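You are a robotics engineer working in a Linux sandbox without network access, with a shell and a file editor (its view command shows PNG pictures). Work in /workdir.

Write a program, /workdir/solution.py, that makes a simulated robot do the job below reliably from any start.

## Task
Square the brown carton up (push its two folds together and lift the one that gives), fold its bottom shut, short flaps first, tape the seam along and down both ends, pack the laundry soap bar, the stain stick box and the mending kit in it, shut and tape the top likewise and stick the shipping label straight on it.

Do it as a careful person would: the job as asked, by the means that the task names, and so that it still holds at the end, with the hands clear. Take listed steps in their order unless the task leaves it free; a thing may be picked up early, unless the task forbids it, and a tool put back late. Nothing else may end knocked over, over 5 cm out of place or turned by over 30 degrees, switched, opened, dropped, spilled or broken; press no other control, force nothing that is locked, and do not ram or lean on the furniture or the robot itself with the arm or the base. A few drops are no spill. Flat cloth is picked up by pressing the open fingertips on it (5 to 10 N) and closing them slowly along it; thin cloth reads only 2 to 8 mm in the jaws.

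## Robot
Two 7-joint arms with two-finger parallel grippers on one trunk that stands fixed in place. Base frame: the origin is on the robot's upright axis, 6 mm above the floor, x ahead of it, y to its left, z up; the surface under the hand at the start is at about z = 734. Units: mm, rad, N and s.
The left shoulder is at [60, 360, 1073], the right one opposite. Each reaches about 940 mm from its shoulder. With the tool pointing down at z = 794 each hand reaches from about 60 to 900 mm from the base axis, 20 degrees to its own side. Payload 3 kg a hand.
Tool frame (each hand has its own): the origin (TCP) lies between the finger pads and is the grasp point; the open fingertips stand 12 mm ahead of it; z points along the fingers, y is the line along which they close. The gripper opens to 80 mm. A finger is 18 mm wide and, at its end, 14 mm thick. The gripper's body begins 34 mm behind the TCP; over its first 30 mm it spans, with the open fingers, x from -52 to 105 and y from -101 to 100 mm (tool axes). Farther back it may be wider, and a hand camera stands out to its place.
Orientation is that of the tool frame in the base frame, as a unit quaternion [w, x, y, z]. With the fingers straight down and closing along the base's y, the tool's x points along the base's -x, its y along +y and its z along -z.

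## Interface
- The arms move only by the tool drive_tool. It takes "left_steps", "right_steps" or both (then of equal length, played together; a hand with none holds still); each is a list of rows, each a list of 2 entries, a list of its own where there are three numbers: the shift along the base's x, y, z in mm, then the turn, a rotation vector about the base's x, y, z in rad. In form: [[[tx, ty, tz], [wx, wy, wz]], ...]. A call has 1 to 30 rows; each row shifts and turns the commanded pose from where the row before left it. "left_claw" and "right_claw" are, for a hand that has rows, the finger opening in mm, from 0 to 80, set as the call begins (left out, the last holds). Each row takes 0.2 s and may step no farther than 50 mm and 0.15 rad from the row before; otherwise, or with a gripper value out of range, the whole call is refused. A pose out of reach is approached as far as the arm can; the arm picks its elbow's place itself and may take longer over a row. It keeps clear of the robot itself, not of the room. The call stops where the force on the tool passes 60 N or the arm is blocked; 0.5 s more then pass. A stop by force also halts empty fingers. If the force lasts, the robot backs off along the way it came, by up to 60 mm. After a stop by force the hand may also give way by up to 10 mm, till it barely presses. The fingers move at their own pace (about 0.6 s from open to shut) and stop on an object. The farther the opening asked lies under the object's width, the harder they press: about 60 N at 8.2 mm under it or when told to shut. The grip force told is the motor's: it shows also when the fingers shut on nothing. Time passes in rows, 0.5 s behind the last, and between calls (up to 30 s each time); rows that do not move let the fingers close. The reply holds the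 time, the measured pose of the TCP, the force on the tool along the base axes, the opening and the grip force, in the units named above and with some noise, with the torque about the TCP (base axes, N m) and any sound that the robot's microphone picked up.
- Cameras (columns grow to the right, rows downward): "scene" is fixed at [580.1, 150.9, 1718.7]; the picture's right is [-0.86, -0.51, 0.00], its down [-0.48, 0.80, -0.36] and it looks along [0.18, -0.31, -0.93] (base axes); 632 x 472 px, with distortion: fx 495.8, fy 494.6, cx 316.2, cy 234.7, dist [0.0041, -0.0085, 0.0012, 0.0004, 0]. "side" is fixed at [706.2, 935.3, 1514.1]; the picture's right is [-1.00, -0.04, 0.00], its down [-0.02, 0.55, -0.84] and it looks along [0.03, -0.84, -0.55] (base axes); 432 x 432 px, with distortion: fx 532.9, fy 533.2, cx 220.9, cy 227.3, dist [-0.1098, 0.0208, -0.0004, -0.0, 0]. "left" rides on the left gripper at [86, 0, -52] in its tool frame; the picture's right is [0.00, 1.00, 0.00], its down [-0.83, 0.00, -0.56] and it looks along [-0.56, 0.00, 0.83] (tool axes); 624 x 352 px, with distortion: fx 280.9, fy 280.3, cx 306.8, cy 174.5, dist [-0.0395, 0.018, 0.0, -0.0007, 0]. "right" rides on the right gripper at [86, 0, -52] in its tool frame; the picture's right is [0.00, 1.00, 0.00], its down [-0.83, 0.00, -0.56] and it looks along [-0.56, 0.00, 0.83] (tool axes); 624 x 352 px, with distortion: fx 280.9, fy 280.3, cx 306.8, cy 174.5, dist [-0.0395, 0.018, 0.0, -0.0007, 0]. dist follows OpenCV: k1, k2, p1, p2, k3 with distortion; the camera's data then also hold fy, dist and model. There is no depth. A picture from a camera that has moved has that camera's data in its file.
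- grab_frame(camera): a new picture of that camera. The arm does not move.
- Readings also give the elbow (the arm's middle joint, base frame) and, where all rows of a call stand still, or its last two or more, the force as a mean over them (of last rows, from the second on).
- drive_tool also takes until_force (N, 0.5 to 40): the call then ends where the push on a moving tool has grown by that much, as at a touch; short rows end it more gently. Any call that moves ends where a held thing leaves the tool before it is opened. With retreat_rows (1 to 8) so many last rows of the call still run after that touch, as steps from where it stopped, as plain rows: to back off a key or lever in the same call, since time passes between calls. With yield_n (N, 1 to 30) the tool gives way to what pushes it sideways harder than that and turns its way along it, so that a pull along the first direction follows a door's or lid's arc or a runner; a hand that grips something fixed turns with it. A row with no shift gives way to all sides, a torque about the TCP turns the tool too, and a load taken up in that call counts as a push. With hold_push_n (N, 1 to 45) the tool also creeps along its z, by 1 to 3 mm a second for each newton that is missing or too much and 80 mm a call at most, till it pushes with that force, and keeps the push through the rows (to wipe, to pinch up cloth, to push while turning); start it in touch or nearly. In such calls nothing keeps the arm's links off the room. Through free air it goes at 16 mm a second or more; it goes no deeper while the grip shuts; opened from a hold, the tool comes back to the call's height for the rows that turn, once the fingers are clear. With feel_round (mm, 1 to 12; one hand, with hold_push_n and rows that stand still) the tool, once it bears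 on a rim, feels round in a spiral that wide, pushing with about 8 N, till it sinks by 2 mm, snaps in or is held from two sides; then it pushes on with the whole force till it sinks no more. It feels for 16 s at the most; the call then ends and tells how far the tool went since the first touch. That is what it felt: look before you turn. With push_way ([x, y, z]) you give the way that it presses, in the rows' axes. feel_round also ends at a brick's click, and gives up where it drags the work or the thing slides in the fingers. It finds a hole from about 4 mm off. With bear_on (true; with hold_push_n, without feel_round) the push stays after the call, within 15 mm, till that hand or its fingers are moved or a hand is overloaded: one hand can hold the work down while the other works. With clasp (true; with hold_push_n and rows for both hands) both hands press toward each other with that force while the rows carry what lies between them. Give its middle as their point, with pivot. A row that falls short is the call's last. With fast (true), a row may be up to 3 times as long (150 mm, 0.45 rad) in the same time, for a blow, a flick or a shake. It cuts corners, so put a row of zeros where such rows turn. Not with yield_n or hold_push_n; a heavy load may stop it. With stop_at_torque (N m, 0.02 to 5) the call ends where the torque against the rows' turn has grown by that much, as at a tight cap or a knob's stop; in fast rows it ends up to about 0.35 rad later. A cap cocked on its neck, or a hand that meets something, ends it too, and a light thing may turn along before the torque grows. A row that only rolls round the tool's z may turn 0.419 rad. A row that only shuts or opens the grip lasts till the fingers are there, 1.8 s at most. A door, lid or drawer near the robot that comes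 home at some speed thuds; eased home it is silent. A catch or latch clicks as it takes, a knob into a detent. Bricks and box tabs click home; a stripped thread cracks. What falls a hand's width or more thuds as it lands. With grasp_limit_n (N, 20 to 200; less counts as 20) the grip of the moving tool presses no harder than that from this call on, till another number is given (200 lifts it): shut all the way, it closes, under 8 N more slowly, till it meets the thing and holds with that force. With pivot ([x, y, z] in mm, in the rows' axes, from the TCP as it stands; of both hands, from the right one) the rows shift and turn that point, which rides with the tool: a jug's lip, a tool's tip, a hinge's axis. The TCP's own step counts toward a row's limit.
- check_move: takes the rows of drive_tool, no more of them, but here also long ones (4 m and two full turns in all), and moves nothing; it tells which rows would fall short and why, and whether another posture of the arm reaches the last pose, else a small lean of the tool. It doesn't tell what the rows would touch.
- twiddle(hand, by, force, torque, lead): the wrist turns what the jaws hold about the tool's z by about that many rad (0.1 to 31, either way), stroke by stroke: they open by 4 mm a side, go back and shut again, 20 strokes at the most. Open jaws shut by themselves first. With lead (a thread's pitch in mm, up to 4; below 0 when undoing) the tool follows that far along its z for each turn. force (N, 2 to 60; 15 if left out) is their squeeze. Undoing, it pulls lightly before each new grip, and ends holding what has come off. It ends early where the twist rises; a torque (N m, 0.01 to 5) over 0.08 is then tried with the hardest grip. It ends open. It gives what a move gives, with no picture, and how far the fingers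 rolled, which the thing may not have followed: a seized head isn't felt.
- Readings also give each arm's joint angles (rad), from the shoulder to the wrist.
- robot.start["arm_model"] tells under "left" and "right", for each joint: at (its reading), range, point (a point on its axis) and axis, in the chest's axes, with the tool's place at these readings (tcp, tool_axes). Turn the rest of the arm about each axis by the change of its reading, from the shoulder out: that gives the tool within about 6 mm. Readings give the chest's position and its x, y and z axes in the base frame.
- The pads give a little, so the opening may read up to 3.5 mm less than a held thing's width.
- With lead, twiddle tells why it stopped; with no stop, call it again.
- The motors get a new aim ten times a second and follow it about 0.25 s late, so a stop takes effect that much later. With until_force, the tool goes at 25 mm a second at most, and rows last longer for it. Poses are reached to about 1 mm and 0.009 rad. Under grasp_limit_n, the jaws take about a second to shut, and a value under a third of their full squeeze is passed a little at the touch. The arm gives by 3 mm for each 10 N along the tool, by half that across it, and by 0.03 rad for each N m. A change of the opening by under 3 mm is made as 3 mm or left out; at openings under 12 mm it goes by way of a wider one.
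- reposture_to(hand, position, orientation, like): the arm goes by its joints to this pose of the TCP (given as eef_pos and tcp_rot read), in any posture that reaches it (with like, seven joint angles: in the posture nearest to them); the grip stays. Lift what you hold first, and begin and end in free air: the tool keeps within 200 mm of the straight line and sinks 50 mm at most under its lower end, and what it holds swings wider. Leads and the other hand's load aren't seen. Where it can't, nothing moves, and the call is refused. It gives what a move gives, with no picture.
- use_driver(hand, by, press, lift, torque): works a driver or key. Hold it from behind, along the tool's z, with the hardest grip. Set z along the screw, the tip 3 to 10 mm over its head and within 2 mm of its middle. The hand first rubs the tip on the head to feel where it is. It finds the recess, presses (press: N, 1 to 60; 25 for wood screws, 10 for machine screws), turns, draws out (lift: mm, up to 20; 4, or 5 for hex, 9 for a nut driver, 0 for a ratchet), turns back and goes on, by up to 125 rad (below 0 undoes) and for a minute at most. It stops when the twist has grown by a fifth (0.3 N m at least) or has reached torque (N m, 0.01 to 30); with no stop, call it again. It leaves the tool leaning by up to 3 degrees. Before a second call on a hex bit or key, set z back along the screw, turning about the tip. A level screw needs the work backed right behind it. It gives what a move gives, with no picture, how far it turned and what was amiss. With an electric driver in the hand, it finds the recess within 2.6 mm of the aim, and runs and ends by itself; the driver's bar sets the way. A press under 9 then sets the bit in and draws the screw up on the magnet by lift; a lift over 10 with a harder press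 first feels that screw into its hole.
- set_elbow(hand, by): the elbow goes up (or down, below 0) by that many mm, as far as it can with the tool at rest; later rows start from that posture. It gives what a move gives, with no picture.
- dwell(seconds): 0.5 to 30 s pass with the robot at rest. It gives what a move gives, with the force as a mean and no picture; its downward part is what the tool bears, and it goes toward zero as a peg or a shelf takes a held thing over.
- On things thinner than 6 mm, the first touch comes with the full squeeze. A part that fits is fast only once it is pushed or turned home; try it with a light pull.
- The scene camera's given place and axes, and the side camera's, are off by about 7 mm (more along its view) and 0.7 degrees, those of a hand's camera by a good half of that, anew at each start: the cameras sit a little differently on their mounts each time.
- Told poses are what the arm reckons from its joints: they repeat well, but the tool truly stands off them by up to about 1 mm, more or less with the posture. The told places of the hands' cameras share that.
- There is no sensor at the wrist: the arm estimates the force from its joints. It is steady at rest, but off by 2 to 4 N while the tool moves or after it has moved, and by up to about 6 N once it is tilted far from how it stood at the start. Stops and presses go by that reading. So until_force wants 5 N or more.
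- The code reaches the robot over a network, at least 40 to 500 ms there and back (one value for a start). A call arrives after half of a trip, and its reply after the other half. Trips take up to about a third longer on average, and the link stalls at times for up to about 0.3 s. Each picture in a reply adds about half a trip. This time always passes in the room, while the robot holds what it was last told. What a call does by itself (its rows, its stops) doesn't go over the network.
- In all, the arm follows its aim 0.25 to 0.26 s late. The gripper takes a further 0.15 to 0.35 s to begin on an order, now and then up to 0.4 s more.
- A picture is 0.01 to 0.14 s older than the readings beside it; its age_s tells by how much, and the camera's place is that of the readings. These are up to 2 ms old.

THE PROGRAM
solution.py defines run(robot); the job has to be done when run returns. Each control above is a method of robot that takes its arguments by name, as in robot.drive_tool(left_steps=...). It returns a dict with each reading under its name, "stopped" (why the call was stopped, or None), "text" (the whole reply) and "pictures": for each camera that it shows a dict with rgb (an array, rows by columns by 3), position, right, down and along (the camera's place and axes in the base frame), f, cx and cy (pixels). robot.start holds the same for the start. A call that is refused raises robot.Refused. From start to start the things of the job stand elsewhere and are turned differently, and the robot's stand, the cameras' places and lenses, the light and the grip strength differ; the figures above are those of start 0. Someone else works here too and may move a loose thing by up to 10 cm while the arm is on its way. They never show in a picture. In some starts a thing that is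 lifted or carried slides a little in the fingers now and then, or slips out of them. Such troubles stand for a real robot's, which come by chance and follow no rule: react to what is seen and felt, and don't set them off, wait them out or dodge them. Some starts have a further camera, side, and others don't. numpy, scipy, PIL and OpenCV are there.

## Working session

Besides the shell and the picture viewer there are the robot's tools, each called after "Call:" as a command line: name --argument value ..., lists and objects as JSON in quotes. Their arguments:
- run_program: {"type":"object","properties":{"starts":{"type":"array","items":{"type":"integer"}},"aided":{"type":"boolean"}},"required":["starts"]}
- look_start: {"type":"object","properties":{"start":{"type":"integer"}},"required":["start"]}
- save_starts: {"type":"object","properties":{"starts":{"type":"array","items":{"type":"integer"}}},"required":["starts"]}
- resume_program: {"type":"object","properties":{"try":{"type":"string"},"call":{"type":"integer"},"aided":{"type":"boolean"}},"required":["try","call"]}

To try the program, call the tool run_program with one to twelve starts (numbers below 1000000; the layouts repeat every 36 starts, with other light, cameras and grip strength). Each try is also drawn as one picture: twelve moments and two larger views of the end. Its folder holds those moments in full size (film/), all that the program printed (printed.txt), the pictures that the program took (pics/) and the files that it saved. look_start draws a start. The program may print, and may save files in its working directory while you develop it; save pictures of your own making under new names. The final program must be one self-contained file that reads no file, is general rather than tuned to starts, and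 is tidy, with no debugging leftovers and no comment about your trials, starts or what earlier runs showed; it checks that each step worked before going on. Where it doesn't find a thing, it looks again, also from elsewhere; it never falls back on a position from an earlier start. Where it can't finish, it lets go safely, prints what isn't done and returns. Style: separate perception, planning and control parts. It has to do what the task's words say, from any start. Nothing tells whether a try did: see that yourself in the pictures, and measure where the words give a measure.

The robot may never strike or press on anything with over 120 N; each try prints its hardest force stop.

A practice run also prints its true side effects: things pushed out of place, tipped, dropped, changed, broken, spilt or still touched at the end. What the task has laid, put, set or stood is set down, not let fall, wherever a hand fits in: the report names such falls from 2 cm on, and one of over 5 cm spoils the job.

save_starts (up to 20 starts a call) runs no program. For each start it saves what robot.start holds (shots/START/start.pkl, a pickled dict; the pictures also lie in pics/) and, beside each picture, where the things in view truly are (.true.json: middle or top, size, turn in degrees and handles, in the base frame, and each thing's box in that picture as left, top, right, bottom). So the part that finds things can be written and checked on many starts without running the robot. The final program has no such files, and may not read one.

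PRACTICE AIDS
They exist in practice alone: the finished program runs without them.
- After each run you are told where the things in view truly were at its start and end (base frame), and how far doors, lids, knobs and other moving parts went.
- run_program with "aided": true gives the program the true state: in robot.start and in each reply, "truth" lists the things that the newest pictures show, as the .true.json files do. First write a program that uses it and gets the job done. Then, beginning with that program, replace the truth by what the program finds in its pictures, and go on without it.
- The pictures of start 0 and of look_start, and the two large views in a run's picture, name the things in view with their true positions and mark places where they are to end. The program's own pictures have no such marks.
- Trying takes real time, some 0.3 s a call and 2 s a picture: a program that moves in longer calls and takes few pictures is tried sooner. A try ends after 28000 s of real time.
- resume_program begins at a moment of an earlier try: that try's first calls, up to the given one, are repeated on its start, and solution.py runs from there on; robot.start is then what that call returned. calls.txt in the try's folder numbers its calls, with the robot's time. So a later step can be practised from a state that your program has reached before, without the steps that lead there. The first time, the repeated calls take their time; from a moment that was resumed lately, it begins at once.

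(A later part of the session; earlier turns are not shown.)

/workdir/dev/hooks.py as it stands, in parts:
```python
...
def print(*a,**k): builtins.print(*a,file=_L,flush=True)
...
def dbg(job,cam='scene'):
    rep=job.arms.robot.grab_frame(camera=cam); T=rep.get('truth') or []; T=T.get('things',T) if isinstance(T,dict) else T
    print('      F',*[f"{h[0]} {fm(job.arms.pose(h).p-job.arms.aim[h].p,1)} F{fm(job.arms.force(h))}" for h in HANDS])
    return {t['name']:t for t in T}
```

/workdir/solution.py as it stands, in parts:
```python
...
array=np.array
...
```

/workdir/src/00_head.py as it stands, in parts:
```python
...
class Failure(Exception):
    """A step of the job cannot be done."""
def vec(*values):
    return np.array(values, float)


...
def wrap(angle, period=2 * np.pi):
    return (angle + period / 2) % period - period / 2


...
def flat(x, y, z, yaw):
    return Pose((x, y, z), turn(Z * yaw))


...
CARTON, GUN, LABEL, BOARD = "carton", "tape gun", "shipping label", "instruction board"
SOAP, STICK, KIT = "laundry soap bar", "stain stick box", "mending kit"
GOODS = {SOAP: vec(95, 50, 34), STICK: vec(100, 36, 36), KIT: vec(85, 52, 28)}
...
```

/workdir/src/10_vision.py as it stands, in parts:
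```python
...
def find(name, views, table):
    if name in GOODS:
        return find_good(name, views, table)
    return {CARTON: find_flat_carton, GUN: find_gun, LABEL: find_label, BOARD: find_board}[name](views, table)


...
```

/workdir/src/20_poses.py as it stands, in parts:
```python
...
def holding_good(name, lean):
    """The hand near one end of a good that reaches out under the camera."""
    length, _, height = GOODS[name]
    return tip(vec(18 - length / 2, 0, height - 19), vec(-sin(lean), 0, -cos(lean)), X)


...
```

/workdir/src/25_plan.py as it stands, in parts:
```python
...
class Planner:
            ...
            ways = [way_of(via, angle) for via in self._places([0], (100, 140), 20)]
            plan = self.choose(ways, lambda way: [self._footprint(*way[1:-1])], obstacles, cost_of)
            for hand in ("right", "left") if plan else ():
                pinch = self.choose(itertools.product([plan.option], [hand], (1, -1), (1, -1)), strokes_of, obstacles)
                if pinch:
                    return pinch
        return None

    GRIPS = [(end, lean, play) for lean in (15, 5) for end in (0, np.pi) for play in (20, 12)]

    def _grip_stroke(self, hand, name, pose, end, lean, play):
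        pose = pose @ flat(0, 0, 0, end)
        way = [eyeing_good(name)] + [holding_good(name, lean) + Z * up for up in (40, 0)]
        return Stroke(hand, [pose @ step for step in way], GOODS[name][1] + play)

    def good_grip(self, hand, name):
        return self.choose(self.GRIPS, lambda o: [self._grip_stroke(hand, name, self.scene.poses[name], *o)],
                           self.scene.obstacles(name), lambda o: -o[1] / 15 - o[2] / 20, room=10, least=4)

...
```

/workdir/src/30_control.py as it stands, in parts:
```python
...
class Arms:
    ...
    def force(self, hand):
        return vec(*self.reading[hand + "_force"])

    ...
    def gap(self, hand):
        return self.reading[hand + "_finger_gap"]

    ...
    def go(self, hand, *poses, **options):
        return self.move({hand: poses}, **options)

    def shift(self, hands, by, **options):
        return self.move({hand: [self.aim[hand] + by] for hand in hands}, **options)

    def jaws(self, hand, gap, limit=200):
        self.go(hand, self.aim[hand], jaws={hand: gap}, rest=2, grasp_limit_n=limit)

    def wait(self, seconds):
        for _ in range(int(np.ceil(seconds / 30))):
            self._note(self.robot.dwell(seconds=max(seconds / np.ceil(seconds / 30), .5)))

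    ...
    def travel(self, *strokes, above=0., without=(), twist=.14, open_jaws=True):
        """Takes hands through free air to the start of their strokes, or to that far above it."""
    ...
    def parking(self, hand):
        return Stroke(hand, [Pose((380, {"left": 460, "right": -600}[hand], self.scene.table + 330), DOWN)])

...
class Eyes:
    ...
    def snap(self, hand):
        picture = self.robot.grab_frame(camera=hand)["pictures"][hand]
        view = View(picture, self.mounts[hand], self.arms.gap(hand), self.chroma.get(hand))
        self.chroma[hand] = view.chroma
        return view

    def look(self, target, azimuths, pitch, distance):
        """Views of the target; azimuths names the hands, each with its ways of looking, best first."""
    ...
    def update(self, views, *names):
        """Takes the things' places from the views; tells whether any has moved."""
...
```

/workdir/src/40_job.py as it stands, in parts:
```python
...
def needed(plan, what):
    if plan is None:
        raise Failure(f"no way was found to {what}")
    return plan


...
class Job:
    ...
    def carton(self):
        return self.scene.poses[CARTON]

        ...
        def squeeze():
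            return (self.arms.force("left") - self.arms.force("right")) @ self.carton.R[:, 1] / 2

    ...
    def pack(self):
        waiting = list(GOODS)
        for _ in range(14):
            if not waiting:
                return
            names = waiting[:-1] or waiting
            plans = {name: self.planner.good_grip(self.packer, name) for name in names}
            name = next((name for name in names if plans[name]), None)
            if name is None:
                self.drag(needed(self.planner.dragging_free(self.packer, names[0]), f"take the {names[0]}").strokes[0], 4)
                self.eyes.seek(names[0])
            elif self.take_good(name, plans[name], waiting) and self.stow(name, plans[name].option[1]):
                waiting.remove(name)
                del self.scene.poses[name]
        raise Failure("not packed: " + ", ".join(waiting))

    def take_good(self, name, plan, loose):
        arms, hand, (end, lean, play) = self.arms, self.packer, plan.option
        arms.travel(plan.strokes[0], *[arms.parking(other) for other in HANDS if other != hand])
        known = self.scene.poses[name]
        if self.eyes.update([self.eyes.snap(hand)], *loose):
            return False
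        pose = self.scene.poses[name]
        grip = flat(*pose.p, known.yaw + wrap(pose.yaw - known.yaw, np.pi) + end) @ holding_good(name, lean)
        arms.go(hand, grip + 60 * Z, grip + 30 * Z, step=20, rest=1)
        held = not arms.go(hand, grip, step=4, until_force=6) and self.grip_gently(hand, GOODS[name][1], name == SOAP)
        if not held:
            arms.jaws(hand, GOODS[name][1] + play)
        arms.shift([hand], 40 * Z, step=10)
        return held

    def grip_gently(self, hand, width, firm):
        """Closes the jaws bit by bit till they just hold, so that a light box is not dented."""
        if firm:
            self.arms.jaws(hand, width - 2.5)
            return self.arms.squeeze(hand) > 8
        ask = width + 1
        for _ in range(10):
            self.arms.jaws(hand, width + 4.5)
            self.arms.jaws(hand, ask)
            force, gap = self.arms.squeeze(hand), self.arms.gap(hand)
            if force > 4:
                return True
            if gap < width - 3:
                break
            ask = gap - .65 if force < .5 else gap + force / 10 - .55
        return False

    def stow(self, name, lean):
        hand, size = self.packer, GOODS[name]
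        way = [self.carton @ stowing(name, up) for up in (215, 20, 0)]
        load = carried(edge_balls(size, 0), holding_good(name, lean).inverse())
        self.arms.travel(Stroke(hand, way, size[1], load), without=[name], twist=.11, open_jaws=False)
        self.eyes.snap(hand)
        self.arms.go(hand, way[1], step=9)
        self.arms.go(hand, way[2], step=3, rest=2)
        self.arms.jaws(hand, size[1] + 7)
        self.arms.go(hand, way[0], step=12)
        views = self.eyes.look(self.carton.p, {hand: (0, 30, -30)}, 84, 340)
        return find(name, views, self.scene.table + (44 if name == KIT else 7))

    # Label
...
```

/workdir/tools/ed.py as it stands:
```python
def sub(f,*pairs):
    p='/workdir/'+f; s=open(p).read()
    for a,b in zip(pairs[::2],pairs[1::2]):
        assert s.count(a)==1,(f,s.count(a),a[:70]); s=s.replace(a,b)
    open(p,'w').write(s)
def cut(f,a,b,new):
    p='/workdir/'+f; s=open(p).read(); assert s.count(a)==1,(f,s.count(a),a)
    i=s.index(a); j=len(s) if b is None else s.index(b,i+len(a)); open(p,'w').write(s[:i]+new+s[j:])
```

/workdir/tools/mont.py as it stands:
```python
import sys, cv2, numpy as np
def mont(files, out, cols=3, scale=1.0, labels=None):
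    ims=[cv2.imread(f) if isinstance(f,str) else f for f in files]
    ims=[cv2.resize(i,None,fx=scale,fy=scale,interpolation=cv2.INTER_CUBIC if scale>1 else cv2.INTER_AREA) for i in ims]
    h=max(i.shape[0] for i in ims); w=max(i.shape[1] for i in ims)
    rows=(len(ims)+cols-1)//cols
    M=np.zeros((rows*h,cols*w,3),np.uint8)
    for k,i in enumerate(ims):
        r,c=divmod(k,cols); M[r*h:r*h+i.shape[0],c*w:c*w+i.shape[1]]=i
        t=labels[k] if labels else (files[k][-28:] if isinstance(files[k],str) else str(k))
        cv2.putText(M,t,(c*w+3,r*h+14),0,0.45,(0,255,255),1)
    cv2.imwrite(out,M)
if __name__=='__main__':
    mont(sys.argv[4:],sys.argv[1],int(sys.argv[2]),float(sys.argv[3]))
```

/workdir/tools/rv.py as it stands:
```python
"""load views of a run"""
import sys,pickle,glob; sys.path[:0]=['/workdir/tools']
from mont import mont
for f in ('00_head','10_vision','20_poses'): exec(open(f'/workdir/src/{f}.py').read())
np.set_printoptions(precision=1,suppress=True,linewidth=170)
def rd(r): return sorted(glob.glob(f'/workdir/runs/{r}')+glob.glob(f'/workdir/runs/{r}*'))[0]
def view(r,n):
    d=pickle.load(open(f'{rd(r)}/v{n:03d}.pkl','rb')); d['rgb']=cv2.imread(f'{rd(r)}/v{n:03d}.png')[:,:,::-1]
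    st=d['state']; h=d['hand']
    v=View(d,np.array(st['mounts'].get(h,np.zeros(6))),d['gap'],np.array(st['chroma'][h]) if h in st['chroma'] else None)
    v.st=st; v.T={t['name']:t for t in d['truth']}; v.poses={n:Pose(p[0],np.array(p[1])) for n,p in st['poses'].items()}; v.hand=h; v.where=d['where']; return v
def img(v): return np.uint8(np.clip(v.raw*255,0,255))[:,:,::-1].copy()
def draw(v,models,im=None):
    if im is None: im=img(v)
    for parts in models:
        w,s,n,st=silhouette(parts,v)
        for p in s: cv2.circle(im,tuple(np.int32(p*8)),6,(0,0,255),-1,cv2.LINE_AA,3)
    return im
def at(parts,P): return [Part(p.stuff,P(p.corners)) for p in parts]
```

Call:
resume_program --try "038_start5" --call 168 --aided true

```text
start 5: the program ran to its end; ended at 478 s after 13 calls; force stops 0; side effects: none; picture: runs/039_start5/film.png
truly, at the start (base frame, mm): brown carton middle [677.0, -107.0, 746.0], turned -87.0 degrees; laundry soap bar middle [543.0, 58.0, 761.0], turned 34.0 degrees; brown carton inside top [633.0, -109.0, 832.0], turned -87.0 degrees; stain stick box middle [539.0, 174.0, 762.0], turned -4.0 degrees; mending kit middle [695.0, 101.0, 758.0], turned 112.0 degrees; shipping label middle [794.0, 155.0, 819.0], turned -87.0 degrees; brown carton back bottom flap middle [592.0, -281.0, 755.0], turned to 0.0 degrees (shut 90.0, open 0.0); brown carton right bottom flap middle [598.0, -316.0, 749.0], turned to -0.0 degrees (shut 90.0, open 0.0); brown carton back wall middle [686.0, -276.0, 755.0], turned to 178.0 degrees (shut 90.0, open 0.0); brown carton front bottom flap middle [583.0, -111.0, 746.0], turned to 0.0 degrees (shut 90.0, open 0.0); brown carton left bottom flap middle [586.0, -76.0, 752.0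], turned to 0.0 degrees (shut 90.0, open 0.0); brown carton right wall middle [687.0, -312.0, 749.0], turned to 2.0 degrees (shut 90.0, open 0.0); brown carton left wall middle [675.0, -71.0, 752.0], turned to 2.0 degrees (shut 90.0, open 0.0); brown carton back top flap middle [779.0, -272.0, 755.0], turned to 0.0 degrees (shut 90.0, open 0.0); label feeder middle [820.0, 156.0, 781.0], turned -87.0 degrees; brown carton right top flap middle [777.0, -307.0, 749.0], turned to -0.0 degrees (shut 90.0, open 0.0)
truly, at the end (base frame, mm): brown carton middle [734.0, -207.0, 796.0], turned -90.0 degrees; laundry soap bar middle [613.0, -182.0, 767.0], turned 3.0 degrees; brown carton inside top [648.0, -208.0, 752.0], turned -90.0 degrees; stain stick box middle [539.0, 174.0, 762.0], turned -4.0 degrees; mending kit middle [695.0, 101.0, 758.0], turned 112.0 degrees; shipping label middle [794.0, 155.0, 819.0], turned -87.0 degrees; brown carton back wall middle [561.0, -213.0, 796.0], turned to 91.5 degrees (shut 90.0, open 0.0); brown carton back bottom flap middle [604.0, -213.0, 746.0], turned to 90.1 degrees (shut 90.0, open 0.0); brown carton left bottom flap middle [648.0, -131.0, 749.0], turned to 89.9 degrees (shut 90.0, open 0.0); brown carton back top flap middle [561.0, -213.0, 890.0], turned to 0.3 degrees (shut 90.0, open 0.0); brown carton left wall middle [646.0, -88.0, 796.0], turned to 88.5 degrees (shut 90.0, open 0.0); brown carton front bottom flap middle [691.0, -208.0, 746.0], turned to 90.1 degrees (shut 90.0, open 0.0); brown carton right bottom flap middle [647.0, -289.0, 749.0], turned to 89.9 degrees (shut 90.0, open 0.0); brown carton left top flap middle [646.0, -88.0, 886.0], turned to -0.0 degrees (shut 90.0, open 0.0); brown carton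 right wall middle [648.0, -332.0, 796.0], turned to 88.5 degrees (shut 90.0, open 0.0); brown carton front top flap middle [734.0, -207.0, 890.0], turned to -0.1 degrees (shut 90.0, open 0.0)
truly, parts that move: brown carton back bottom flap turns from 90 (shut) to 0 (open) degrees: 0 at the start, -0.5 to 90.3 on the way, 90.1 at the end; brown carton right bottom flap turns from 90 (shut) to 0 (open) degrees: -0 at the start, -0 to 149.5 on the way, 89.9 at the end; brown carton back wall turns from 90 (shut) to 0 (open) degrees: 178 at the start, 88.8 to 178 on the way, 91.5 at the end; brown carton front bottom flap turns from 90 (shut) to 0 (open) degrees: 0 at the start, -0.3 to 90.3 on the way, 90.1 at the end; brown carton left bottom flap turns from 90 (shut) to 0 (open) degrees: 0 at the start, 0 to 149.9 on the way, 89.9 at the end; brown carton right wall turns from 90 (shut) to 0 (open) degrees: 2 at the start, 2 to 91.2 on the way, 88.5 at the end; brown carton left wall turns from 90 (shut) to 0 (open) degrees: 2 at the start, 2 to 91.2 on the way, 88.5 at the end; brown carton back top flap turns from 90 (shut) to 0 (open) degrees: 0 at the start, 0 to 3.1 on the way, 0.3 at the end
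FAILED step 7 call 181: Stopped a hand fell short of its goal sim 478s real 31s
```

```bash
cd /workdir && G=1 N=400 ./lg "" STEP | sed -E 's/ (label|feede|carto):[^ ]*//g; s/ (bb|fb|lb|rb|bw|rw)=[^ ]*//g' | grep -v "travel\|PIC left" | head -90
```

```text
=== STEP 7 pack the goods call 168 real 0s cpu 1s
     good_grip right laundry soap bar -> (0 15 20) 
     good_grip right stain stick box -> (0 15 20) 
[171] snap<take_good PIC right soap:543,58,761/34 stick:539,174,762/-4 kit:695,101,758/112 fb
     track laundry soap bar -> 542.3,59.0,33.6 
     track stain stick box -> 538.8,174.8,-3.4 
[172] 458s take_good |r 523,45,798 F-1,-1,1 g70.0
[173] 460s take_good |r 522,45,768 F-1,-1,2 g70.0
[174] 462s jaws |r 522,45,768 F-2,-1,2 g50.0/21.3
[175] 464s take_good |r 522,45,808 F-1,-2,-2 g50.0/20.3
[178] snap<stow PIC right soap:611,-183,991/4/t23 stick:539,174,762/-4 kit:695,101,758/112 
[179] 473s stow |r 588,-187,808 F-0,-0,2 g50.0/20.8
[180] 475s stow |r 592,-186,804 F-9,-1,39 g49.9/20.1
[181] 478s jaws |r 593,-186,804 F-0,-1,1 g57.1
FAILED step 7 call 181: Stopped a hand fell short of its goal
<run_path>.Stopped: a hand fell short of its goal
```

```bash
cd /workdir && PYTHONPATH=tools python3 - <<'E'
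from ed import *
sub('src/25_plan.py','for lean in (15, 5) for end','for lean in (26, 15, 5) for end')
sub('src/40_job.py','''        self.arms.go(hand, way[1], step=9)
        self.arms.go(hand, way[2], step=3, rest=2)
''','''        self.arms.go(hand, way[1], step=12, rest=1)
        self.arms.go(hand, way[2], step=2, until_force=5)
''','for up in (215, 20, 0)]','for up in (215, 48 - 1.4 * lean, 0)]')
E
./build from=038:7
```

```text
resume 038_start5 call 168
```

Call:
resume_program --try "038_start5" --call 168 --aided true

```text
start 5: the program ran to its end; ended at 605 s after 74 calls; force stops 0; side effects: none; picture: runs/040_start5/film.png
truly, at the start (base frame, mm): brown carton middle [677.0, -107.0, 746.0], turned -87.0 degrees; laundry soap bar middle [543.0, 58.0, 761.0], turned 34.0 degrees; brown carton inside top [633.0, -109.0, 832.0], turned -87.0 degrees; stain stick box middle [539.0, 174.0, 762.0], turned -4.0 degrees; mending kit middle [695.0, 101.0, 758.0], turned 112.0 degrees; shipping label middle [794.0, 155.0, 819.0], turned -87.0 degrees; brown carton back bottom flap middle [592.0, -281.0, 755.0], turned to 0.0 degrees (shut 90.0, open 0.0); brown carton right bottom flap middle [598.0, -316.0, 749.0], turned to -0.0 degrees (shut 90.0, open 0.0); brown carton back wall middle [686.0, -276.0, 755.0], turned to 178.0 degrees (shut 90.0, open 0.0); brown carton front bottom flap middle [583.0, -111.0, 746.0], turned to 0.0 degrees (shut 90.0, open 0.0); brown carton left bottom flap middle [586.0, -76.0, 752.0], turned to 0.0 degrees (shut 90.0, open 0.0); brown carton right wall middle [687.0, -312.0, 749.0], turned to 2.0 degrees (shut 90.0, open 0.0); brown carton left wall middle [675.0, -71.0, 752.0],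 turned to 2.0 degrees (shut 90.0, open 0.0); brown carton back top flap middle [779.0, -272.0, 755.0], turned to 0.0 degrees (shut 90.0, open 0.0); label feeder middle [820.0, 156.0, 781.0], turned -87.0 degrees; brown carton right top flap middle [777.0, -307.0, 749.0], turned to -0.0 degrees (shut 90.0, open 0.0)
truly, at the end (base frame, mm): brown carton middle [726.0, -207.0, 796.0], turned -90.0 degrees; laundry soap bar middle [606.0, -182.0, 767.0], turned 0.0 degrees; brown carton inside top [640.0, -207.0, 752.0], turned -90.0 degrees; stain stick box middle [608.0, -239.0, 768.0], turned 0.0 degrees; mending kit middle [695.0, 101.0, 758.0], turned 112.0 degrees; shipping label middle [794.0, 155.0, 819.0], turned -87.0 degrees; brown carton front top flap middle [727.0, -207.0, 890.0], turned to -0.1 degrees (shut 90.0, open 0.0); brown carton back top flap middle [552.0, -210.0, 890.0], turned to -0.4 degrees (shut 90.0, open 0.0); brown carton right top flap middle [639.0, -330.0, 886.0], turned to 0.2 degrees (shut 90.0, open 0.0); brown carton left top flap middle [640.0, -87.0, 886.0], turned to -0.0 degrees (shut 90.0, open 0.0); brown carton back wall middle [553.0, -210.0, 796.0], turned to 91.5 degrees (shut 90.0, open 0.0); brown carton right wall middle [639.0, -331.0, 796.0], turned to 88.5 degrees (shut 90.0, open 0.0); brown carton left wall middle [640.0, -87.0, 796.0], turned to 88.5 degrees (shut 90.0, open 0.0); brown carton front bottom flap middle [683.0, -207.0, 746.0], turned to 90.0 degrees (shut 90.0, open 0.0); brown carton back bottom flap middle [596.0, -211.0, 746.0], turned to 90.1 degrees (shut 90.0, open 0.0); brown carton right bottom flap middle [638.0, -287.0, 749.0], turned to 89.9 degrees (shut 90.0, open 0.0)
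truly, parts that move: brown carton back bottom flap turns from 90 (shut) to 0 (open) degrees: 0 at the start, 0 to 90.2 on the way, 90.1 at the end; brown carton right bottom flap turns from 90 (shut) to 0 (open) degrees: -0 at the start, -0 to 89.9 on the way, 89.9 at the end; brown carton back wall turns from 90 (shut) to 0 (open) degrees: 178 at the start, 91.5 to 178 on the way, 91.5 at the end; brown carton front bottom flap turns from 90 (shut) to 0 (open) degrees: 0 at the start, 0 to 90.2 on the way, 90 at the end; brown carton left bottom flap turns from 90 (shut) to 0 (open) degrees: 0 at the start, 0 to 89.9 on the way, 89.9 at the end; brown carton right wall turns from 90 (shut) to 0 (open) degrees: 2 at the start, 2 to 88.5 on the way, 88.5 at the end; brown carton left wall turns from 90 (shut) to 0 (open) degrees: 2 at the start, 2 to 88.5 on the way, 88.5 at the end; brown carton back top flap turns from 90 (shut) to 0 (open) degrees: 0 at the start, -0.4 to 1.4 on the way, -0.4 at the end
FAILED step 7 call 242: Failure no way was found to take the laundry soap bar sim 605s real 134s
```

```bash
cd /workdir && G=1 W=300 N=400 ./lg "" STEP | sed -E 's/ (feede|carto):[^ ]*//g; s/ (bb|fb|lb|rb|bw|rw)=[^ ]*//g' | grep -v "travel\|PIC left" | cut -c1-150 | head -110
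```

```text
=== STEP 7 pack the goods call 168 real 0s cpu 0s
     good_grip right laundry soap bar -> (0 26 20) 
     good_grip right stain stick box -> (0 26 20) 
[171] snap<take_good PIC right soap:543,58,761/34 stick:539,174,762/-4 kit:695,101,758/112 label:794,155,819/-87 lw=88
     track laundry soap bar -> 542.3,58.9,33.6 
     track stain stick box -> 538.9,174.8,-3.4 
[172] 458s take_good |r 524,47,798 F-0,-1,1 g70.0
[173] 460s take_good |r 524,47,768 F-1,-1,2 g70.0
[174] 462s jaws |r 524,47,768 F-1,-1,2 g50.0/21.5
[175] 464s take_good |r 524,47,807 F-1,-2,-2 g50.0/20.9
[178] snap<stow PIC right soap:611,-184,997/1/t17 stick:539,174,762/-4 kit:695,101,758/112 label:794,155,819/-87 lw=88
[179] 472s stow |r 589,-186,801 F1,-0,2 g50.0/21.8
[180] 474s stow |r 589,-186,789 F0,-1,2 g50.0/20.9
[181] 476s jaws |r 590,-187,789 F-0,-1,2 g57.1
[182] 480s stow |r 589,-186,1003 F1,-1,1 g57.1
[185] snap<look PIC right soap:609,-183,767/1/t6 stick:539,174,762/-4 kit:695,101,758/112 label:794,155,819/-87 lw=88
     find laundry soap bar -> None 
     good_grip right laundry soap bar -> (0 26 20) 
     good_grip right stain stick box -> (0 26 20) 
[188] snap<take_good PIC right soap:609,-183,767/1/t6 stick:539,174,762/-4 kit:695,101,758/112 label:794,155,819/-87 lw=88
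     track laundry soap bar -> None 
     find laundry soap bar -> None 
     find laundry soap bar -> None 
     find laundry soap bar -> None 
     find laundry soap bar -> None 
     find laundry soap bar -> 598.6,-360.5,117.4 
     track stain stick box -> 538.8,174.7,-3.4 
     good_grip right laundry soap bar -> None 
     good_grip right stain stick box -> (0 26 20) 
[205] snap<take_good PIC right soap:609,-183,767/1/t6 stick:539,174,762/-4 kit:695,101,758/112 label:794,155,819/-87 lw=88
     track stain stick box -> 539.2,175.4,-3.4 
[206] 532s take_good |r 516,178,799 F-0,-2,2 g56.0
[207] 533s take_good |r 516,179,794 F-1,-1,1 g56.0 stopped in row 3 (right hand): the force on the tool changed by as much as was asked; the commanded
[208] 534s jaws |r 516,179,794 F-1,-1,1 g56.0
[209] 535s take_good |r 516,178,834 F-0,-2,-1 g56.0
     good_grip right laundry soap bar -> None 
     good_grip right stain stick box -> (0 26 20) 
[212] snap<take_good PIC right soap:609,-183,767/1/t6 stick:559,230,762/-6 kit:695,101,758/112 label:794,155,819/-87 lw=88
     track stain stick box -> None 
     find stain stick box -> 559.1,230.2,173.6 
     good_grip right laundry soap bar -> None 
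     good_grip right stain stick box -> (3.14 15 20) 
[215] snap<take_good PIC right soap:609,-183,767/1/t6 stick:559,230,762/-6 kit:695,101,758/112 label:794,155,819/-87 lw=88
     track stain stick box -> 559.3,230.9,173.8 
[216] 544s take_good |r 530,233,803 F1,-2,1 g56.0
[217] 546s take_good |r 530,233,772 F-1,-1,3 g56.0
[218] 548s jaws |r 530,233,773 F-1,-1,2 g40.0
[219] 549s jaws |r 530,233,773 F-1,-1,2 g37.1
[220] 550s jaws |r 530,233,773 F-1,-1,2 g40.0
[221] 551s jaws |r 530,233,773 F-1,-1,2 g36.2/1.2
[222] 553s jaws |r 530,233,773 F-1,-1,2 g40.1
[223] 559s jaws |r 530,233,773 F-1,-1,2 g36.2/0.7
[224] 561s jaws |r 530,233,773 F-1,-1,2 g40.1
[225] 567s jaws |r 530,233,773 F-1,-1,2 g36.2/0.6
[226] 568s jaws |r 530,233,773 F-1,-1,2 g40.1
[227] 570s jaws |r 530,233,773 F-1,-1,2 g36.0/4.0
[228] 571s jaws |r 530,233,773 F-1,-1,2 g40.0
[229] 577s jaws |r 530,233,773 F-1,-1,2 g36.2/0.5
[230] 578s jaws |r 530,233,773 F-1,-1,2 g40.1
[231] 580s jaws |r 530,233,773 F-2,-2,3 g35.8/13.6
[232] 581s take_good |r 530,233,812 F-0,-1,-1 g35.8/13.7
[235] snap<stow PIC right soap:609,-183,767/1/t6 stick:611,-238,991/-5/t23 kit:695,101,758/112 label:794,155,819/-87 lw=88
[236] 591s stow |r 587,-232,820 F0,-1,-1 g35.3/50.5
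[237] 593s stow |r 587,-232,817 F-0,-1,1 g35.3/50.6 stopped in row 4 (right hand): the force on the tool changed by as much as was asked; the commande
[238] 594s jaws |r 587,-232,817 F-0,-1,1 g43.4
[239] 598s stow |r 587,-232,1009 F-0,-3,1 g43.4
[242] snap<look PIC right soap:606,-182,767/0/t6 stick:608,-239,768/0/t9 kit:695,101,758/112 label:794,155,819/-87 lw=88
     find stain stick box -> 607.8,-237.3,-3.0 
     good_grip right laundry soap bar -> None 
FAILED step 7 call 242: Failure no way was found to take the laundry soap bar
<run_path>.Failure: no way was found to take the laundry soap bar
```

```bash
cd /workdir && R=$(./last); grep -o "^\[[0-9]*\].*carto:[^ ]*" $R/log.txt | sed 's/snap.*carto//' | tr '\n' ' '; grep "^\[23[2-7]\]" $R/log.txt | cut -c1-330; grep "^23[2-7]\|^ *23[2-7]" $R/calls.txt | cut -c1-200; python3 tools/mont.py v/a.png 2 0.8 $R/v185.png $R/v242.png $R/v235.png $R/v205.png
```

```text
[171] :731,-206,796/-90/t90 [178] :731,-206,796/-90/t90 [185] :731,-207,796/-90/t90 [188] :731,-207,796/-90/t90 [193] :731,-207,796/-90/t90 [196] :731,-207,796/-90/t90 [199] :731,-207,796/-90/t90 [202] :731,-207,796/-90/t90 [205] :731,-207,796/-90/t90 [212] :731,-207,796/-90/t90 [215] :731,-207,796/-90/t90 [235] :731,-207,796/-90/t90 [242] :726,-207,796/-90/t90 [232] 581s take_good<pack  |r 530,233,812 F-0,-1,-1 g35.8/13.7
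[233] 586s travel<stow  |r 586,-233,1037 F1,-1,-1 g35.8/14.1 q0.2,0.4,0.1,1.6,-0.1,1.8,-2.7
[234] 587s travel<stow  |r 587,-232,1008 F1,-2,-1 g35.8/13.9 q0.2,0.4,0.1,1.6,-0.1,1.7,-2.7
[235] snap<stow PIC right carto:731,-207,796/-90/t90 soap:609,-183,767/1/t6 stick:611,-238,991/-5/t23 kit:695,101,758/112 label:794,155,819/-87 bb=90 fb=90 rb=90 bw=92 lw=88 rw=88
[236] 591s stow<pack  |r 587,-232,820 F0,-1,-1 g35.3/50.5
[237] 593s stow<pack  |r 587,-232,817 F-0,-1,1 g35.3/50.6 q0.2,0.7,0.1,1.7,-0.2,1.3,-2.7 stopped in row 4 (right hand): the force on the tool changed by as much as was asked; the commanded pose now lies on the row's line, as far along as t
232 581.2 s drive_tool
233 586.0 s drive_tool
234 587.0 s drive_tool
235 587.1 s grab_frame
236 591.2 s drive_tool
237 592.6 s drive_tool
```

View /workdir/v/a.png

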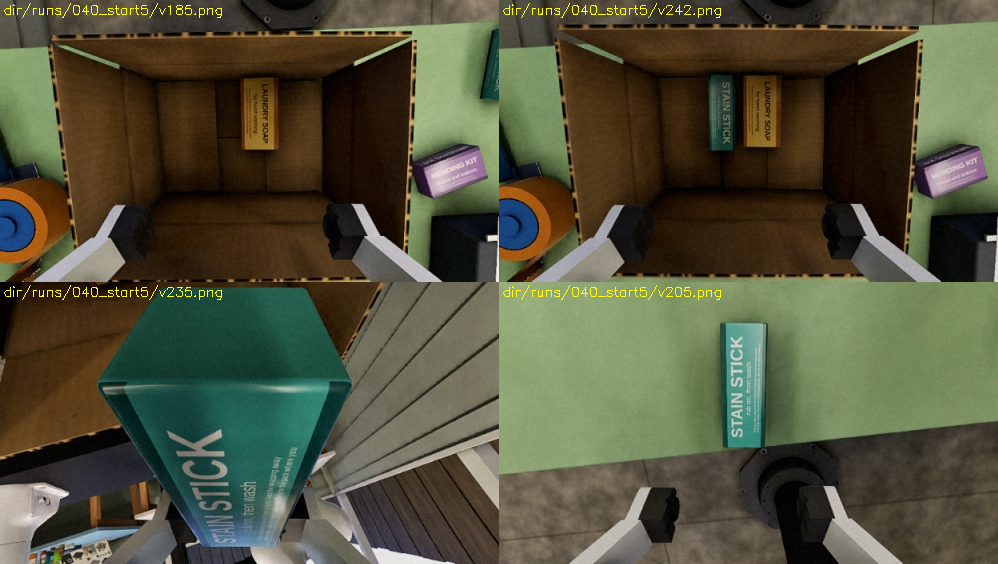

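```bash
cd /workdir && python3 - <<'E'
exec(open('/workdir/tools/rv.py').read())
v=view('040',242); C=v.poses[CARTON]
hsv=cv2.cvtColor(v.rgb,cv2.COLOR_RGB2HSV)
def st(n,pts): 
    a=v.at(v.rgb,pts); h=v.at(hsv,pts); print(n,np.round(np.median(a,0)*255),np.percentile(h,[10,50,90],axis=0).T.round(2).tolist())
g=lambda c,a,b:np.array([(c[0]+x,c[1]+y,c[2]) for x in np.linspace(-a,a,15) for y in np.linspace(-b,b,15)])
st('soap',g((606,-182,784),40,20)); st('stick',g((608,-239,786),40,14)); st('floor',g((680,-207,750),25,100)); st('wall',g((724,-207,850),0,100))
E
```

```text
soap [109.  73.  24.] [[25.78, 34.47, 35.95], [0.7, 0.75, 0.88], [0.3, 0.43, 0.57]]
stick [54. 74. 66.] [[95.85, 157.46, 166.5], [0.11, 0.28, 0.57], [0.21, 0.29, 0.38]]
floor [44. 26.  7.] [[25.26, 29.11, 31.31], [0.67, 0.83, 0.92], [0.1, 0.18, 0.32]]
wall [38. 18.  6.] [[25.54, 28.08, 194.77], [0.24, 0.87, 0.93], [0.05, 0.15, 0.23]]
```

```bash
cd /workdir && PYTHONPATH=tools python3 - <<'E'
from ed import *
open('src/10_vision.py','a').write('''

def new_in_carton(before, after, carton, name):
    """Whether the later view into the carton shows a new patch about as large as that good."""
    grid = carton(np.stack(np.meshgrid(np.arange(-114, 115, 2.), np.arange(-80, 81, 2.), [45]), -1)[:, :, 0])
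    change = np.log(after.at(after.rgb, grid) + .04) - np.log(before.at(before.rgb, grid) + .04)
    brighter = cv2.blur(change - np.median(change, (0, 1)), (5, 5)).max(-1) > .25
    areas = cv2.connectedComponentsWithStats(cv2.morphologyEx(np.uint8(brighter), cv2.MORPH_OPEN, np.ones((7, 7))))[2][1:, cv2.CC_STAT_AREA]
    return 4 * areas.max(initial=0) / np.prod(GOODS[name][:2])
''')
sub('src/20_poses.py','vec(18 - length / 2, 0, height - 19)','vec(13 - length / 2, 0, height - 19)')
sub('src/40_job.py','''        waiting = list(GOODS)
''','''        waiting = list(GOODS)
        self.inside = self.look_inside()
''','''        self.arms.go(hand, way[2], step=2, until_force=5)
''','''        self.arms.go(hand, way[2], step=2.5, until_force=7)
''','''        views = self.eyes.look(self.carton.p, {hand: (0, 30, -30)}, 84, 340)
        return find(name, views, self.scene.table + (44 if name == KIT else 7))
''','''        before, self.inside = self.inside, self.look_inside()
        return new_in_carton(before, self.inside, self.carton, name) > .4

    def look_inside(self):
        return needed(self.eyes.look(self.carton.p, {self.packer: (0, 30, -30)}, 84, 340) or None, "look into the carton")[0]
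''','step=4, until_force=6)','step=4, until_force=7)','''        arms.shift([hand], 40 * Z, step=10)
''','''        arms.shift([hand], 40 * Z, step=10, grasp_limit_n=22)
''','if force > 4:','if force > 3.5:')
E
echo new_in_carton >> dev/trace.txt; ./build from=038:7
```

```text
resume 038_start5 call 168
```

Call:
resume_program --try "038_start5" --call 168 --aided true

```text
start 5: the program ran to its end; ended at 850 s after 141 calls; force stops 0; side effects: none; picture: runs/041_start5/film.png
truly, at the start (base frame, mm): brown carton middle [677.0, -107.0, 746.0], turned -87.0 degrees; laundry soap bar middle [543.0, 58.0, 761.0], turned 34.0 degrees; brown carton inside top [633.0, -109.0, 832.0], turned -87.0 degrees; stain stick box middle [539.0, 174.0, 762.0], turned -4.0 degrees; mending kit middle [695.0, 101.0, 758.0], turned 112.0 degrees; shipping label middle [794.0, 155.0, 819.0], turned -87.0 degrees; brown carton back bottom flap middle [592.0, -281.0, 755.0], turned to 0.0 degrees (shut 90.0, open 0.0); brown carton right bottom flap middle [598.0, -316.0, 749.0], turned to -0.0 degrees (shut 90.0, open 0.0); brown carton back wall middle [686.0, -276.0, 755.0], turned to 178.0 degrees (shut 90.0, open 0.0); brown carton front bottom flap middle [583.0, -111.0, 746.0], turned to 0.0 degrees (shut 90.0, open 0.0); brown carton left bottom flap middle [586.0, -76.0, 752.0], turned to 0.0 degrees (shut 90.0, open 0.0); brown carton right wall middle [687.0, -312.0, 749.0], turned to 2.0 degrees (shut 90.0, open 0.0); brown carton left wall middle [675.0, -71.0, 752.0], turned to 2.0 degrees (shut 90.0, open 0.0); brown carton back top flap middle [779.0, -272.0, 755.0], turned to 0.0 degrees (shut 90.0, open 0.0); label feeder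 middle [820.0, 156.0, 781.0], turned -87.0 degrees; brown carton right top flap middle [777.0, -307.0, 749.0], turned to -0.0 degrees (shut 90.0, open 0.0)
truly, at the end (base frame, mm): brown carton middle [749.0, -233.0, 796.0], turned -91.0 degrees; laundry soap bar middle [634.0, -203.0, 767.0], turned 1.0 degrees; brown carton inside top [662.0, -232.0, 752.0], turned -91.0 degrees; stain stick box middle [612.0, -245.0, 793.0], turned -89.0 degrees; mending kit middle [683.0, -280.0, 765.0], turned 163.0 degrees; shipping label middle [794.0, 155.0, 819.0], turned -87.0 degrees; brown carton back top flap middle [575.0, -235.0, 890.0], turned to -0.3 degrees (shut 90.0, open 0.0); brown carton right top flap middle [660.0, -313.0, 848.0], turned to 83.5 degrees (shut 90.0, open 0.0); brown carton left top flap middle [664.0, -156.0, 844.0], turned to 88.5 degrees (shut 90.0, open 0.0); brown carton right wall middle [660.0, -356.0, 796.0], turned to 88.4 degrees (shut 90.0, open 0.0); brown carton front top flap middle [750.0, -233.0, 890.0], turned to -1.0 degrees (shut 90.0, open 0.0); brown carton back wall middle [575.0, -235.0, 796.0], turned to 91.6 degrees (shut 90.0, open 0.0); brown carton left wall middle [663.0, -112.0, 796.0], turned to 88.4 degrees (shut 90.0, open 0.0); brown carton right bottom flap middle [660.0, -313.0, 749.0], turned to 89.7 degrees (shut 90.0, open 0.0); brown carton left bottom flap middle [664.0, -156.0, 749.0], turned to 89.7 degrees (shut 90.0, open 0.0); brown carton back bottom flap middle [618.0, -236.0, 746.0], turned to 90.0 degrees (shut 90.0, open 0.0)
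truly, parts that move: brown carton back bottom flap turns from 90 (shut) to 0 (open) degrees: 0 at the start, 0 to 90.2 on the way, 90 at the end; brown carton right bottom flap turns from 90 (shut) to 0 (open) degrees: -0 at the start, -0 to 89.9 on the way, 89.7 at the end; brown carton back wall turns from 90 (shut) to 0 (open) degrees: 178 at the start, 91.5 to 178 on the way, 91.6 at the end; brown carton front bottom flap turns from 90 (shut) to 0 (open) degrees: 0 at the start, 0 to 90.2 on the way, 90 at the end; brown carton left bottom flap turns from 90 (shut) to 0 (open) degrees: 0 at the start, 0 to 89.9 on the way, 89.7 at the end; brown carton right wall turns from 90 (shut) to 0 (open) degrees: 2 at the start, 2 to 88.5 on the way, 88.4 at the end; brown carton left wall turns from 90 (shut) to 0 (open) degrees: 2 at the start, 2 to 88.5 on the way, 88.4 at the end; brown carton back top flap turns from 90 (shut) to 0 (open) degrees: 0 at the start, -0.5 to 1.4 on the way, -0.3 at the end
FAILED step 8 call 309: Failure the short flaps do not stay folded sim 849s real 360s
```

```bash
cd /workdir && G=1 W=300 N=400 ./lg "" STEP | sed -E 's/ (feede|carto):[^ ]*//g; s/ (bb|fb|lb|rb|bw|rw)=[^ ]*//g' | grep -v "travel\|PIC left\|good_grip\|track\|g40" | cut -c1-150 | sed '/STEP 8/,$s/ \(soap\|stick\):[^ ]*//g' | head -120
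```

```text
=== STEP 7 pack the goods call 168 real 0s cpu 0s
[171] snap<look PIC right soap:543,58,761/34 stick:539,174,762/-4 kit:695,101,758/112 label:794,155,819/-87 lw=88
[174] snap<take_good PIC right soap:543,58,761/34 stick:539,174,762/-4 kit:695,101,758/112 label:794,155,819/-87 lw=88
[175] 464s take_good |r 521,44,798 F-0,-2,0 g70.0
[176] 466s take_good |r 522,44,767 F-1,-1,3 g70.0
[177] 468s jaws |r 522,44,767 F-0,-1,2 g50.0/20.9
[178] 469s take_good |r 521,43,806 F-1,-2,-2 g50.0/21.2
[181] snap<stow PIC right soap:615,-185,997/1/t17 stick:539,174,762/-4 kit:695,101,758/112 label:794,155,819/-87 lw=88
[182] 478s stow |r 591,-188,800 F-0,-1,1 g50.0/21.4
[183] 480s stow |r 591,-187,788 F0,-1,2 g50.0/20.8
[184] 481s jaws |r 591,-187,789 F0,-1,3 g57.1
[185] 486s stow |r 590,-188,1003 F-1,-1,-0 g57.1
[188] snap<look PIC right soap:614,-183,767/2/t6 stick:539,174,762/-4 kit:695,101,758/112 label:794,155,819/-87 lw=88
     new_in_carton laundry soap bar -> 0.84 
[191] snap<take_good PIC right soap:614,-183,767/2/t6 stick:539,174,762/-4 kit:695,101,758/112 label:794,155,819/-87 lw=88
[192] 504s take_good |r 512,178,798 F-1,-1,2 g56.0
[193] 505s take_good |r 512,178,794 F1,-1,3 g56.0 stopped in row 4 (right hand): the force on the tool changed by as much as was asked; the commanded 
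[194] 506s jaws |r 512,178,794 F1,-1,3 g56.0
[195] 508s take_good |r 512,178,834 F-0,-1,0 g56.0
[198] snap<take_good PIC right soap:614,-183,767/2/t6 stick:559,230,762/-6 kit:695,101,758/112 label:794,155,819/-87 lw=88
     find stain stick box -> 559.7,230.4,-6.6 
[201] snap<take_good PIC right soap:614,-183,767/2/t6 stick:559,230,762/-6 kit:695,101,758/112 label:794,155,819/-87 lw=88
[202] 516s take_good |r 525,235,803 F1,-2,2 g56.0
[203] 519s take_good |r 525,235,772 F1,-3,0 g56.0
[205] 522s jaws |r 525,235,772 F0,-2,0 g37.1
[207] 524s jaws |r 525,235,772 F0,-2,0 g36.4/1.6
[209] 532s jaws |r 525,235,772 F0,-2,0 g36.4
[211] 535s jaws |r 525,235,772 F0,-2,0 g36.2/4.4
[212] 536s take_good |r 525,234,812 F1,-1,-2 g36.4/5.0
[215] snap<stow PIC right soap:614,-183,767/2/t6 stick:581,-246,966/-54/t78 kit:695,101,758/112 label:794,155,819/-87 lw=88
[216] 546s stow |r 592,-231,832 F4,-2,26 g37.3/9.6
[217] 547s stow |r 593,-232,828 F-1,-1,-0 g37.3/13.0 stopped in row 4 (right hand): the force on the tool changed by as much as was asked; the command
[218] 548s jaws |r 593,-232,828 F-1,-1,1 g43.2
[219] 552s stow |r 588,-232,1010 F-1,-2,-1 g43.2
[222] snap<look PIC right soap:608,-183,767/0/t7 stick:582,-218,798/-80/t85 kit:695,101,758/112 label:794,155,819/-87 lw=88
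     new_in_carton stain stick box -> 1.14 
[225] 568s drag |l 695,101,789 F1,-3,-1 g13.7
[226] 569s press |l 695,101,788 F1,-2,-0 g13.7
[227] 571s press |l 695,101,787 F1,-2,-1 g13.7
[228] 572s press |l 695,101,786 F2,-2,-1 g13.7
[229] 573s press |l 695,101,784 F2,-2,-1 g13.7
[230] 574s press |l 695,101,784 F1,-2,2 g13.7/0.6
[231] 576s press |l 696,101,784 F1,-2,4 g13.9
[232] 578s drag |l 617,145,784 F-1,-2,4 g13.7
[233] 579s drag |l 616,146,842 F0,-0,-2 g13.7
     find mending kit -> 615.1,144.6,112.1 
[241] snap<take_good PIC right soap:608,-183,767/0/t7 stick:582,-218,798/-80/t85 kit:617,145,758/112 label:794,155,819/-87 lw=88
[242] 596s take_good |r 608,168,795 F-0,-0,2 g72.0
[243] 598s take_good |r 608,168,764 F-0,-2,3 g72.0
[244] 600s jaws |r 608,168,764 F-0,-2,3 g56.0
[245] 601s jaws |r 608,168,764 F-0,-2,3 g52.9
[246] 602s jaws |r 608,168,764 F-0,-2,3 g56.0
[247] 603s jaws |r 608,168,764 F-0,-2,3 g52.2/1.0
[248] 605s jaws |r 608,168,764 F-0,-2,3 g56.2
[249] 606s jaws |r 608,168,764 F-0,-2,3 g52.2
[250] 608s jaws |r 608,168,764 F-0,-2,3 g56.2
[251] 609s jaws |r 608,169,764 F-0,-2,3 g52.0/4.4
[252] 611s take_good |r 608,168,804 F-0,-1,-1 g52.0/4.1
[256] snap<stow PIC right soap:608,-183,767/0/t7 stick:582,-218,798/-80/t85 kit:611,-210,1019/180/t15 label:794,155,819/-87 lw=88
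[257] 622s stow |r 587,-210,843 F-1,-1,6 g52.4/5.7
[258] 624s stow |r 588,-210,841 F1,-1,1 g52.4/6.5 stopped in row 4 (right hand): the force on the tool changed by as much as was asked; the commanded 
[259] 625s jaws |r 587,-210,841 F1,-1,1 g59.4
[260] 629s stow |r 587,-210,1031 F-1,-2,1 g59.4
[263] snap<look PIC right soap:607,-198,767/1/t7 stick:582,-243,792/-80/t86 kit:629,-221,818/164/t39 label:794,155,819/-87 lw=88
     new_in_carton mending kit -> 1.10 
=== STEP 8 fold the top's short flaps call 263 real 155s cpu 4s
[266] 645s fold_short_flaps  |l 628,-9,913 F-0,0,-1 |r 660,-410,913 F-1,-2,-0
[267] 650s fold_short_flaps  |l 628,-70,824 F0,-5,1 |r 663,-344,835 F-2,9,30
[268] 654s wait<fold_short_flaps dwell |l 628,-70,824 F0,-5,1 |r 663,-344,835 F-3,9,29
[269] 656s fold_short_flaps  |l 628,-73,892 F0,-2,-1 |r 660,-346,891 F-1,-0,-1
[270] 658s fold_short_flaps  |l 628,-73,981 F-1,-0,-0 |r 659,-346,981 F-0,-0,0
[274] snap<look PIC right kit:674,-255,765/165 label:794,155,819/-87 lt=89 rt=73 lw=88
     fit_standing -> (652.4,-211.1,91.2 -1.33 [-0.84 -0.04]) 
     short_flap_angle -> 89 
     short_flap_angle -> 75 
[277] 668s fold_short_flaps  |r 672,-412,913 F0,-1,1
[278] 674s fold_short_flaps  |r 676,-352,835 F-2,7,33
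[279] 684s wait<fold_short_flaps dwell |l 518,-59,1108 F1,-2,-0 |r 676,-352,834 F-2,6,32
[280] 686s fold_short_flaps  |r 670,-349,889 F1,1,1
[281] 688s fold_short_flaps  |r 670,-348,980 F1,-1,-0
[285] snap<look PIC right kit:675,-256,765/164 label:794,155,819/-87 lt=89 rt=76 lw=88
     fit_standing -> (653.2,-211.4,90.7 -1.38 [-1.32  0.09]) 
     short_flap_angle -> 89 
     short_flap_angle -> 78 
[288] 697s fold_short_flaps  |r 671,-413,912 F0,-1,1
[289] 702s fold_short_flaps  |r 676,-356,834 F-2,6,35/0.6
[290] 732s wait<fold_short_flaps dwell |l 526,-61,1108 F-0,1,-1 |r 676,-356,832 F-0,4,32
[291] 734s fold_short_flaps  |r 670,-348,889 F-2,-0,1
[292] 736s fold_short_flaps  |r 670,-348,979 F-1,-2,1
[296] snap<look PIC right kit:678,-265,765/164 label:794,155,819/-87 lt=89 rt=79 lw=88
     fit_standing -> (656.4,-220.0,90.0 -1.58 [-1.27  0.02]) 
     short_flap_angle -> 89 
     short_flap_angle -> 81 
[299] 745s fold_short_flaps  |r 672,-421,911 F0,-1,1
[300] 750s fold_short_flaps  |r 678,-367,832 F-2,7,35
[301] 781s wait<fold_short_flaps dwell |l 526,-61,1108 F-0,-1,0 |r 677,-370,829 F1,2,29
[302] 811s wait<fold_short_flaps dwell |l 526,-61,1108 F0,-1,0 |r 677,-370,829 F1,2,28/0.5
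[303] 842s wait<fold_short_flaps dwell |l 526,-61,1108 F0,-1,0 |r 677,-370,828 F1,3,28
[304] 844s fold_short_flaps  |r 671,-357,888 F-0,-1,0
[305] 846s fold_short_flaps  |r 671,-357,979 F-1,-1,-0
[309] snap<look PIC right kit:683,-280,765/163 label:794,155,819/-87 lt=88 rt=84 lw=88
     fit_standing -> (662.7,-235.4,89.3 -1.73 [-0.96  0.04]) 
     short_flap_angle -> 89 
     short_flap_angle -> 86 
FAILED step 8 call 309: Failure the short flaps do not stay folded
    ("fold the top's short flaps", lambda: self.fold_short_flaps(SHUT_HEIGHT)),
<run_path>.Failure: the short flaps do not stay folded
```

```bash
cd /workdir
cat > dev/x2.py <<'E'
def _x(self):
    arms=self.arms; hand='left'
    for name in (STICK,):
        L,W,H=GOODS[name]
        for trial in range(7):
            plan=self.planner.good_grip(hand,name); end,lean,play=plan.option
            arms.travel(plan.strokes[0],arms.parking('right'))
            known=self.scene.poses[name]
            if self.eyes.update([self.eyes.snap(hand)],name): continue
            pose=self.scene.poses[name]
            grip=flat(*pose.p, known.yaw + wrap(pose.yaw - known.yaw, np.pi) + end) @ holding_good(name, lean)
            arms.go(hand, grip + 60 * Z, grip + 30 * Z, step=20, rest=1)
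            if arms.go(hand, grip, step=4, until_force=7): arms.shift([hand],40*Z); continue
            arms.jaws(hand,W+1)
            lifted=[]
            for ph in (4,4.2,4.4,4.6,4.8,5,5.2,5.5,5.8,6.1,6.4,6.7,8,8.3,8.6):
                arms.jaws(hand,W+ph); g=arms.gap(hand); arms.jaws(hand,W-.45); F=arms.squeeze(hand)
                print('PH',ph,g,arms.gap(hand),F)
                if F>3 and all(abs(F-f)>1.3 for f in lifted):
                    lifted.append(F); f0=arms.force(hand)[2]
                    arms.shift([hand],20*Z,step=10); arms.wait(6); print('PH   lifted',arms.force(hand)[2]-f0,dbg(self,hand)[name].get('tilt')); arms.shift([hand],-20*Z,step=4)
            arms.jaws(hand,W+12); arms.shift([hand],60*Z); dbg(self,hand)
            break
    raise Failure('x')
Job.square_up=_x
E
./build extra=dev/x2.py
```

```text
(no output)
```

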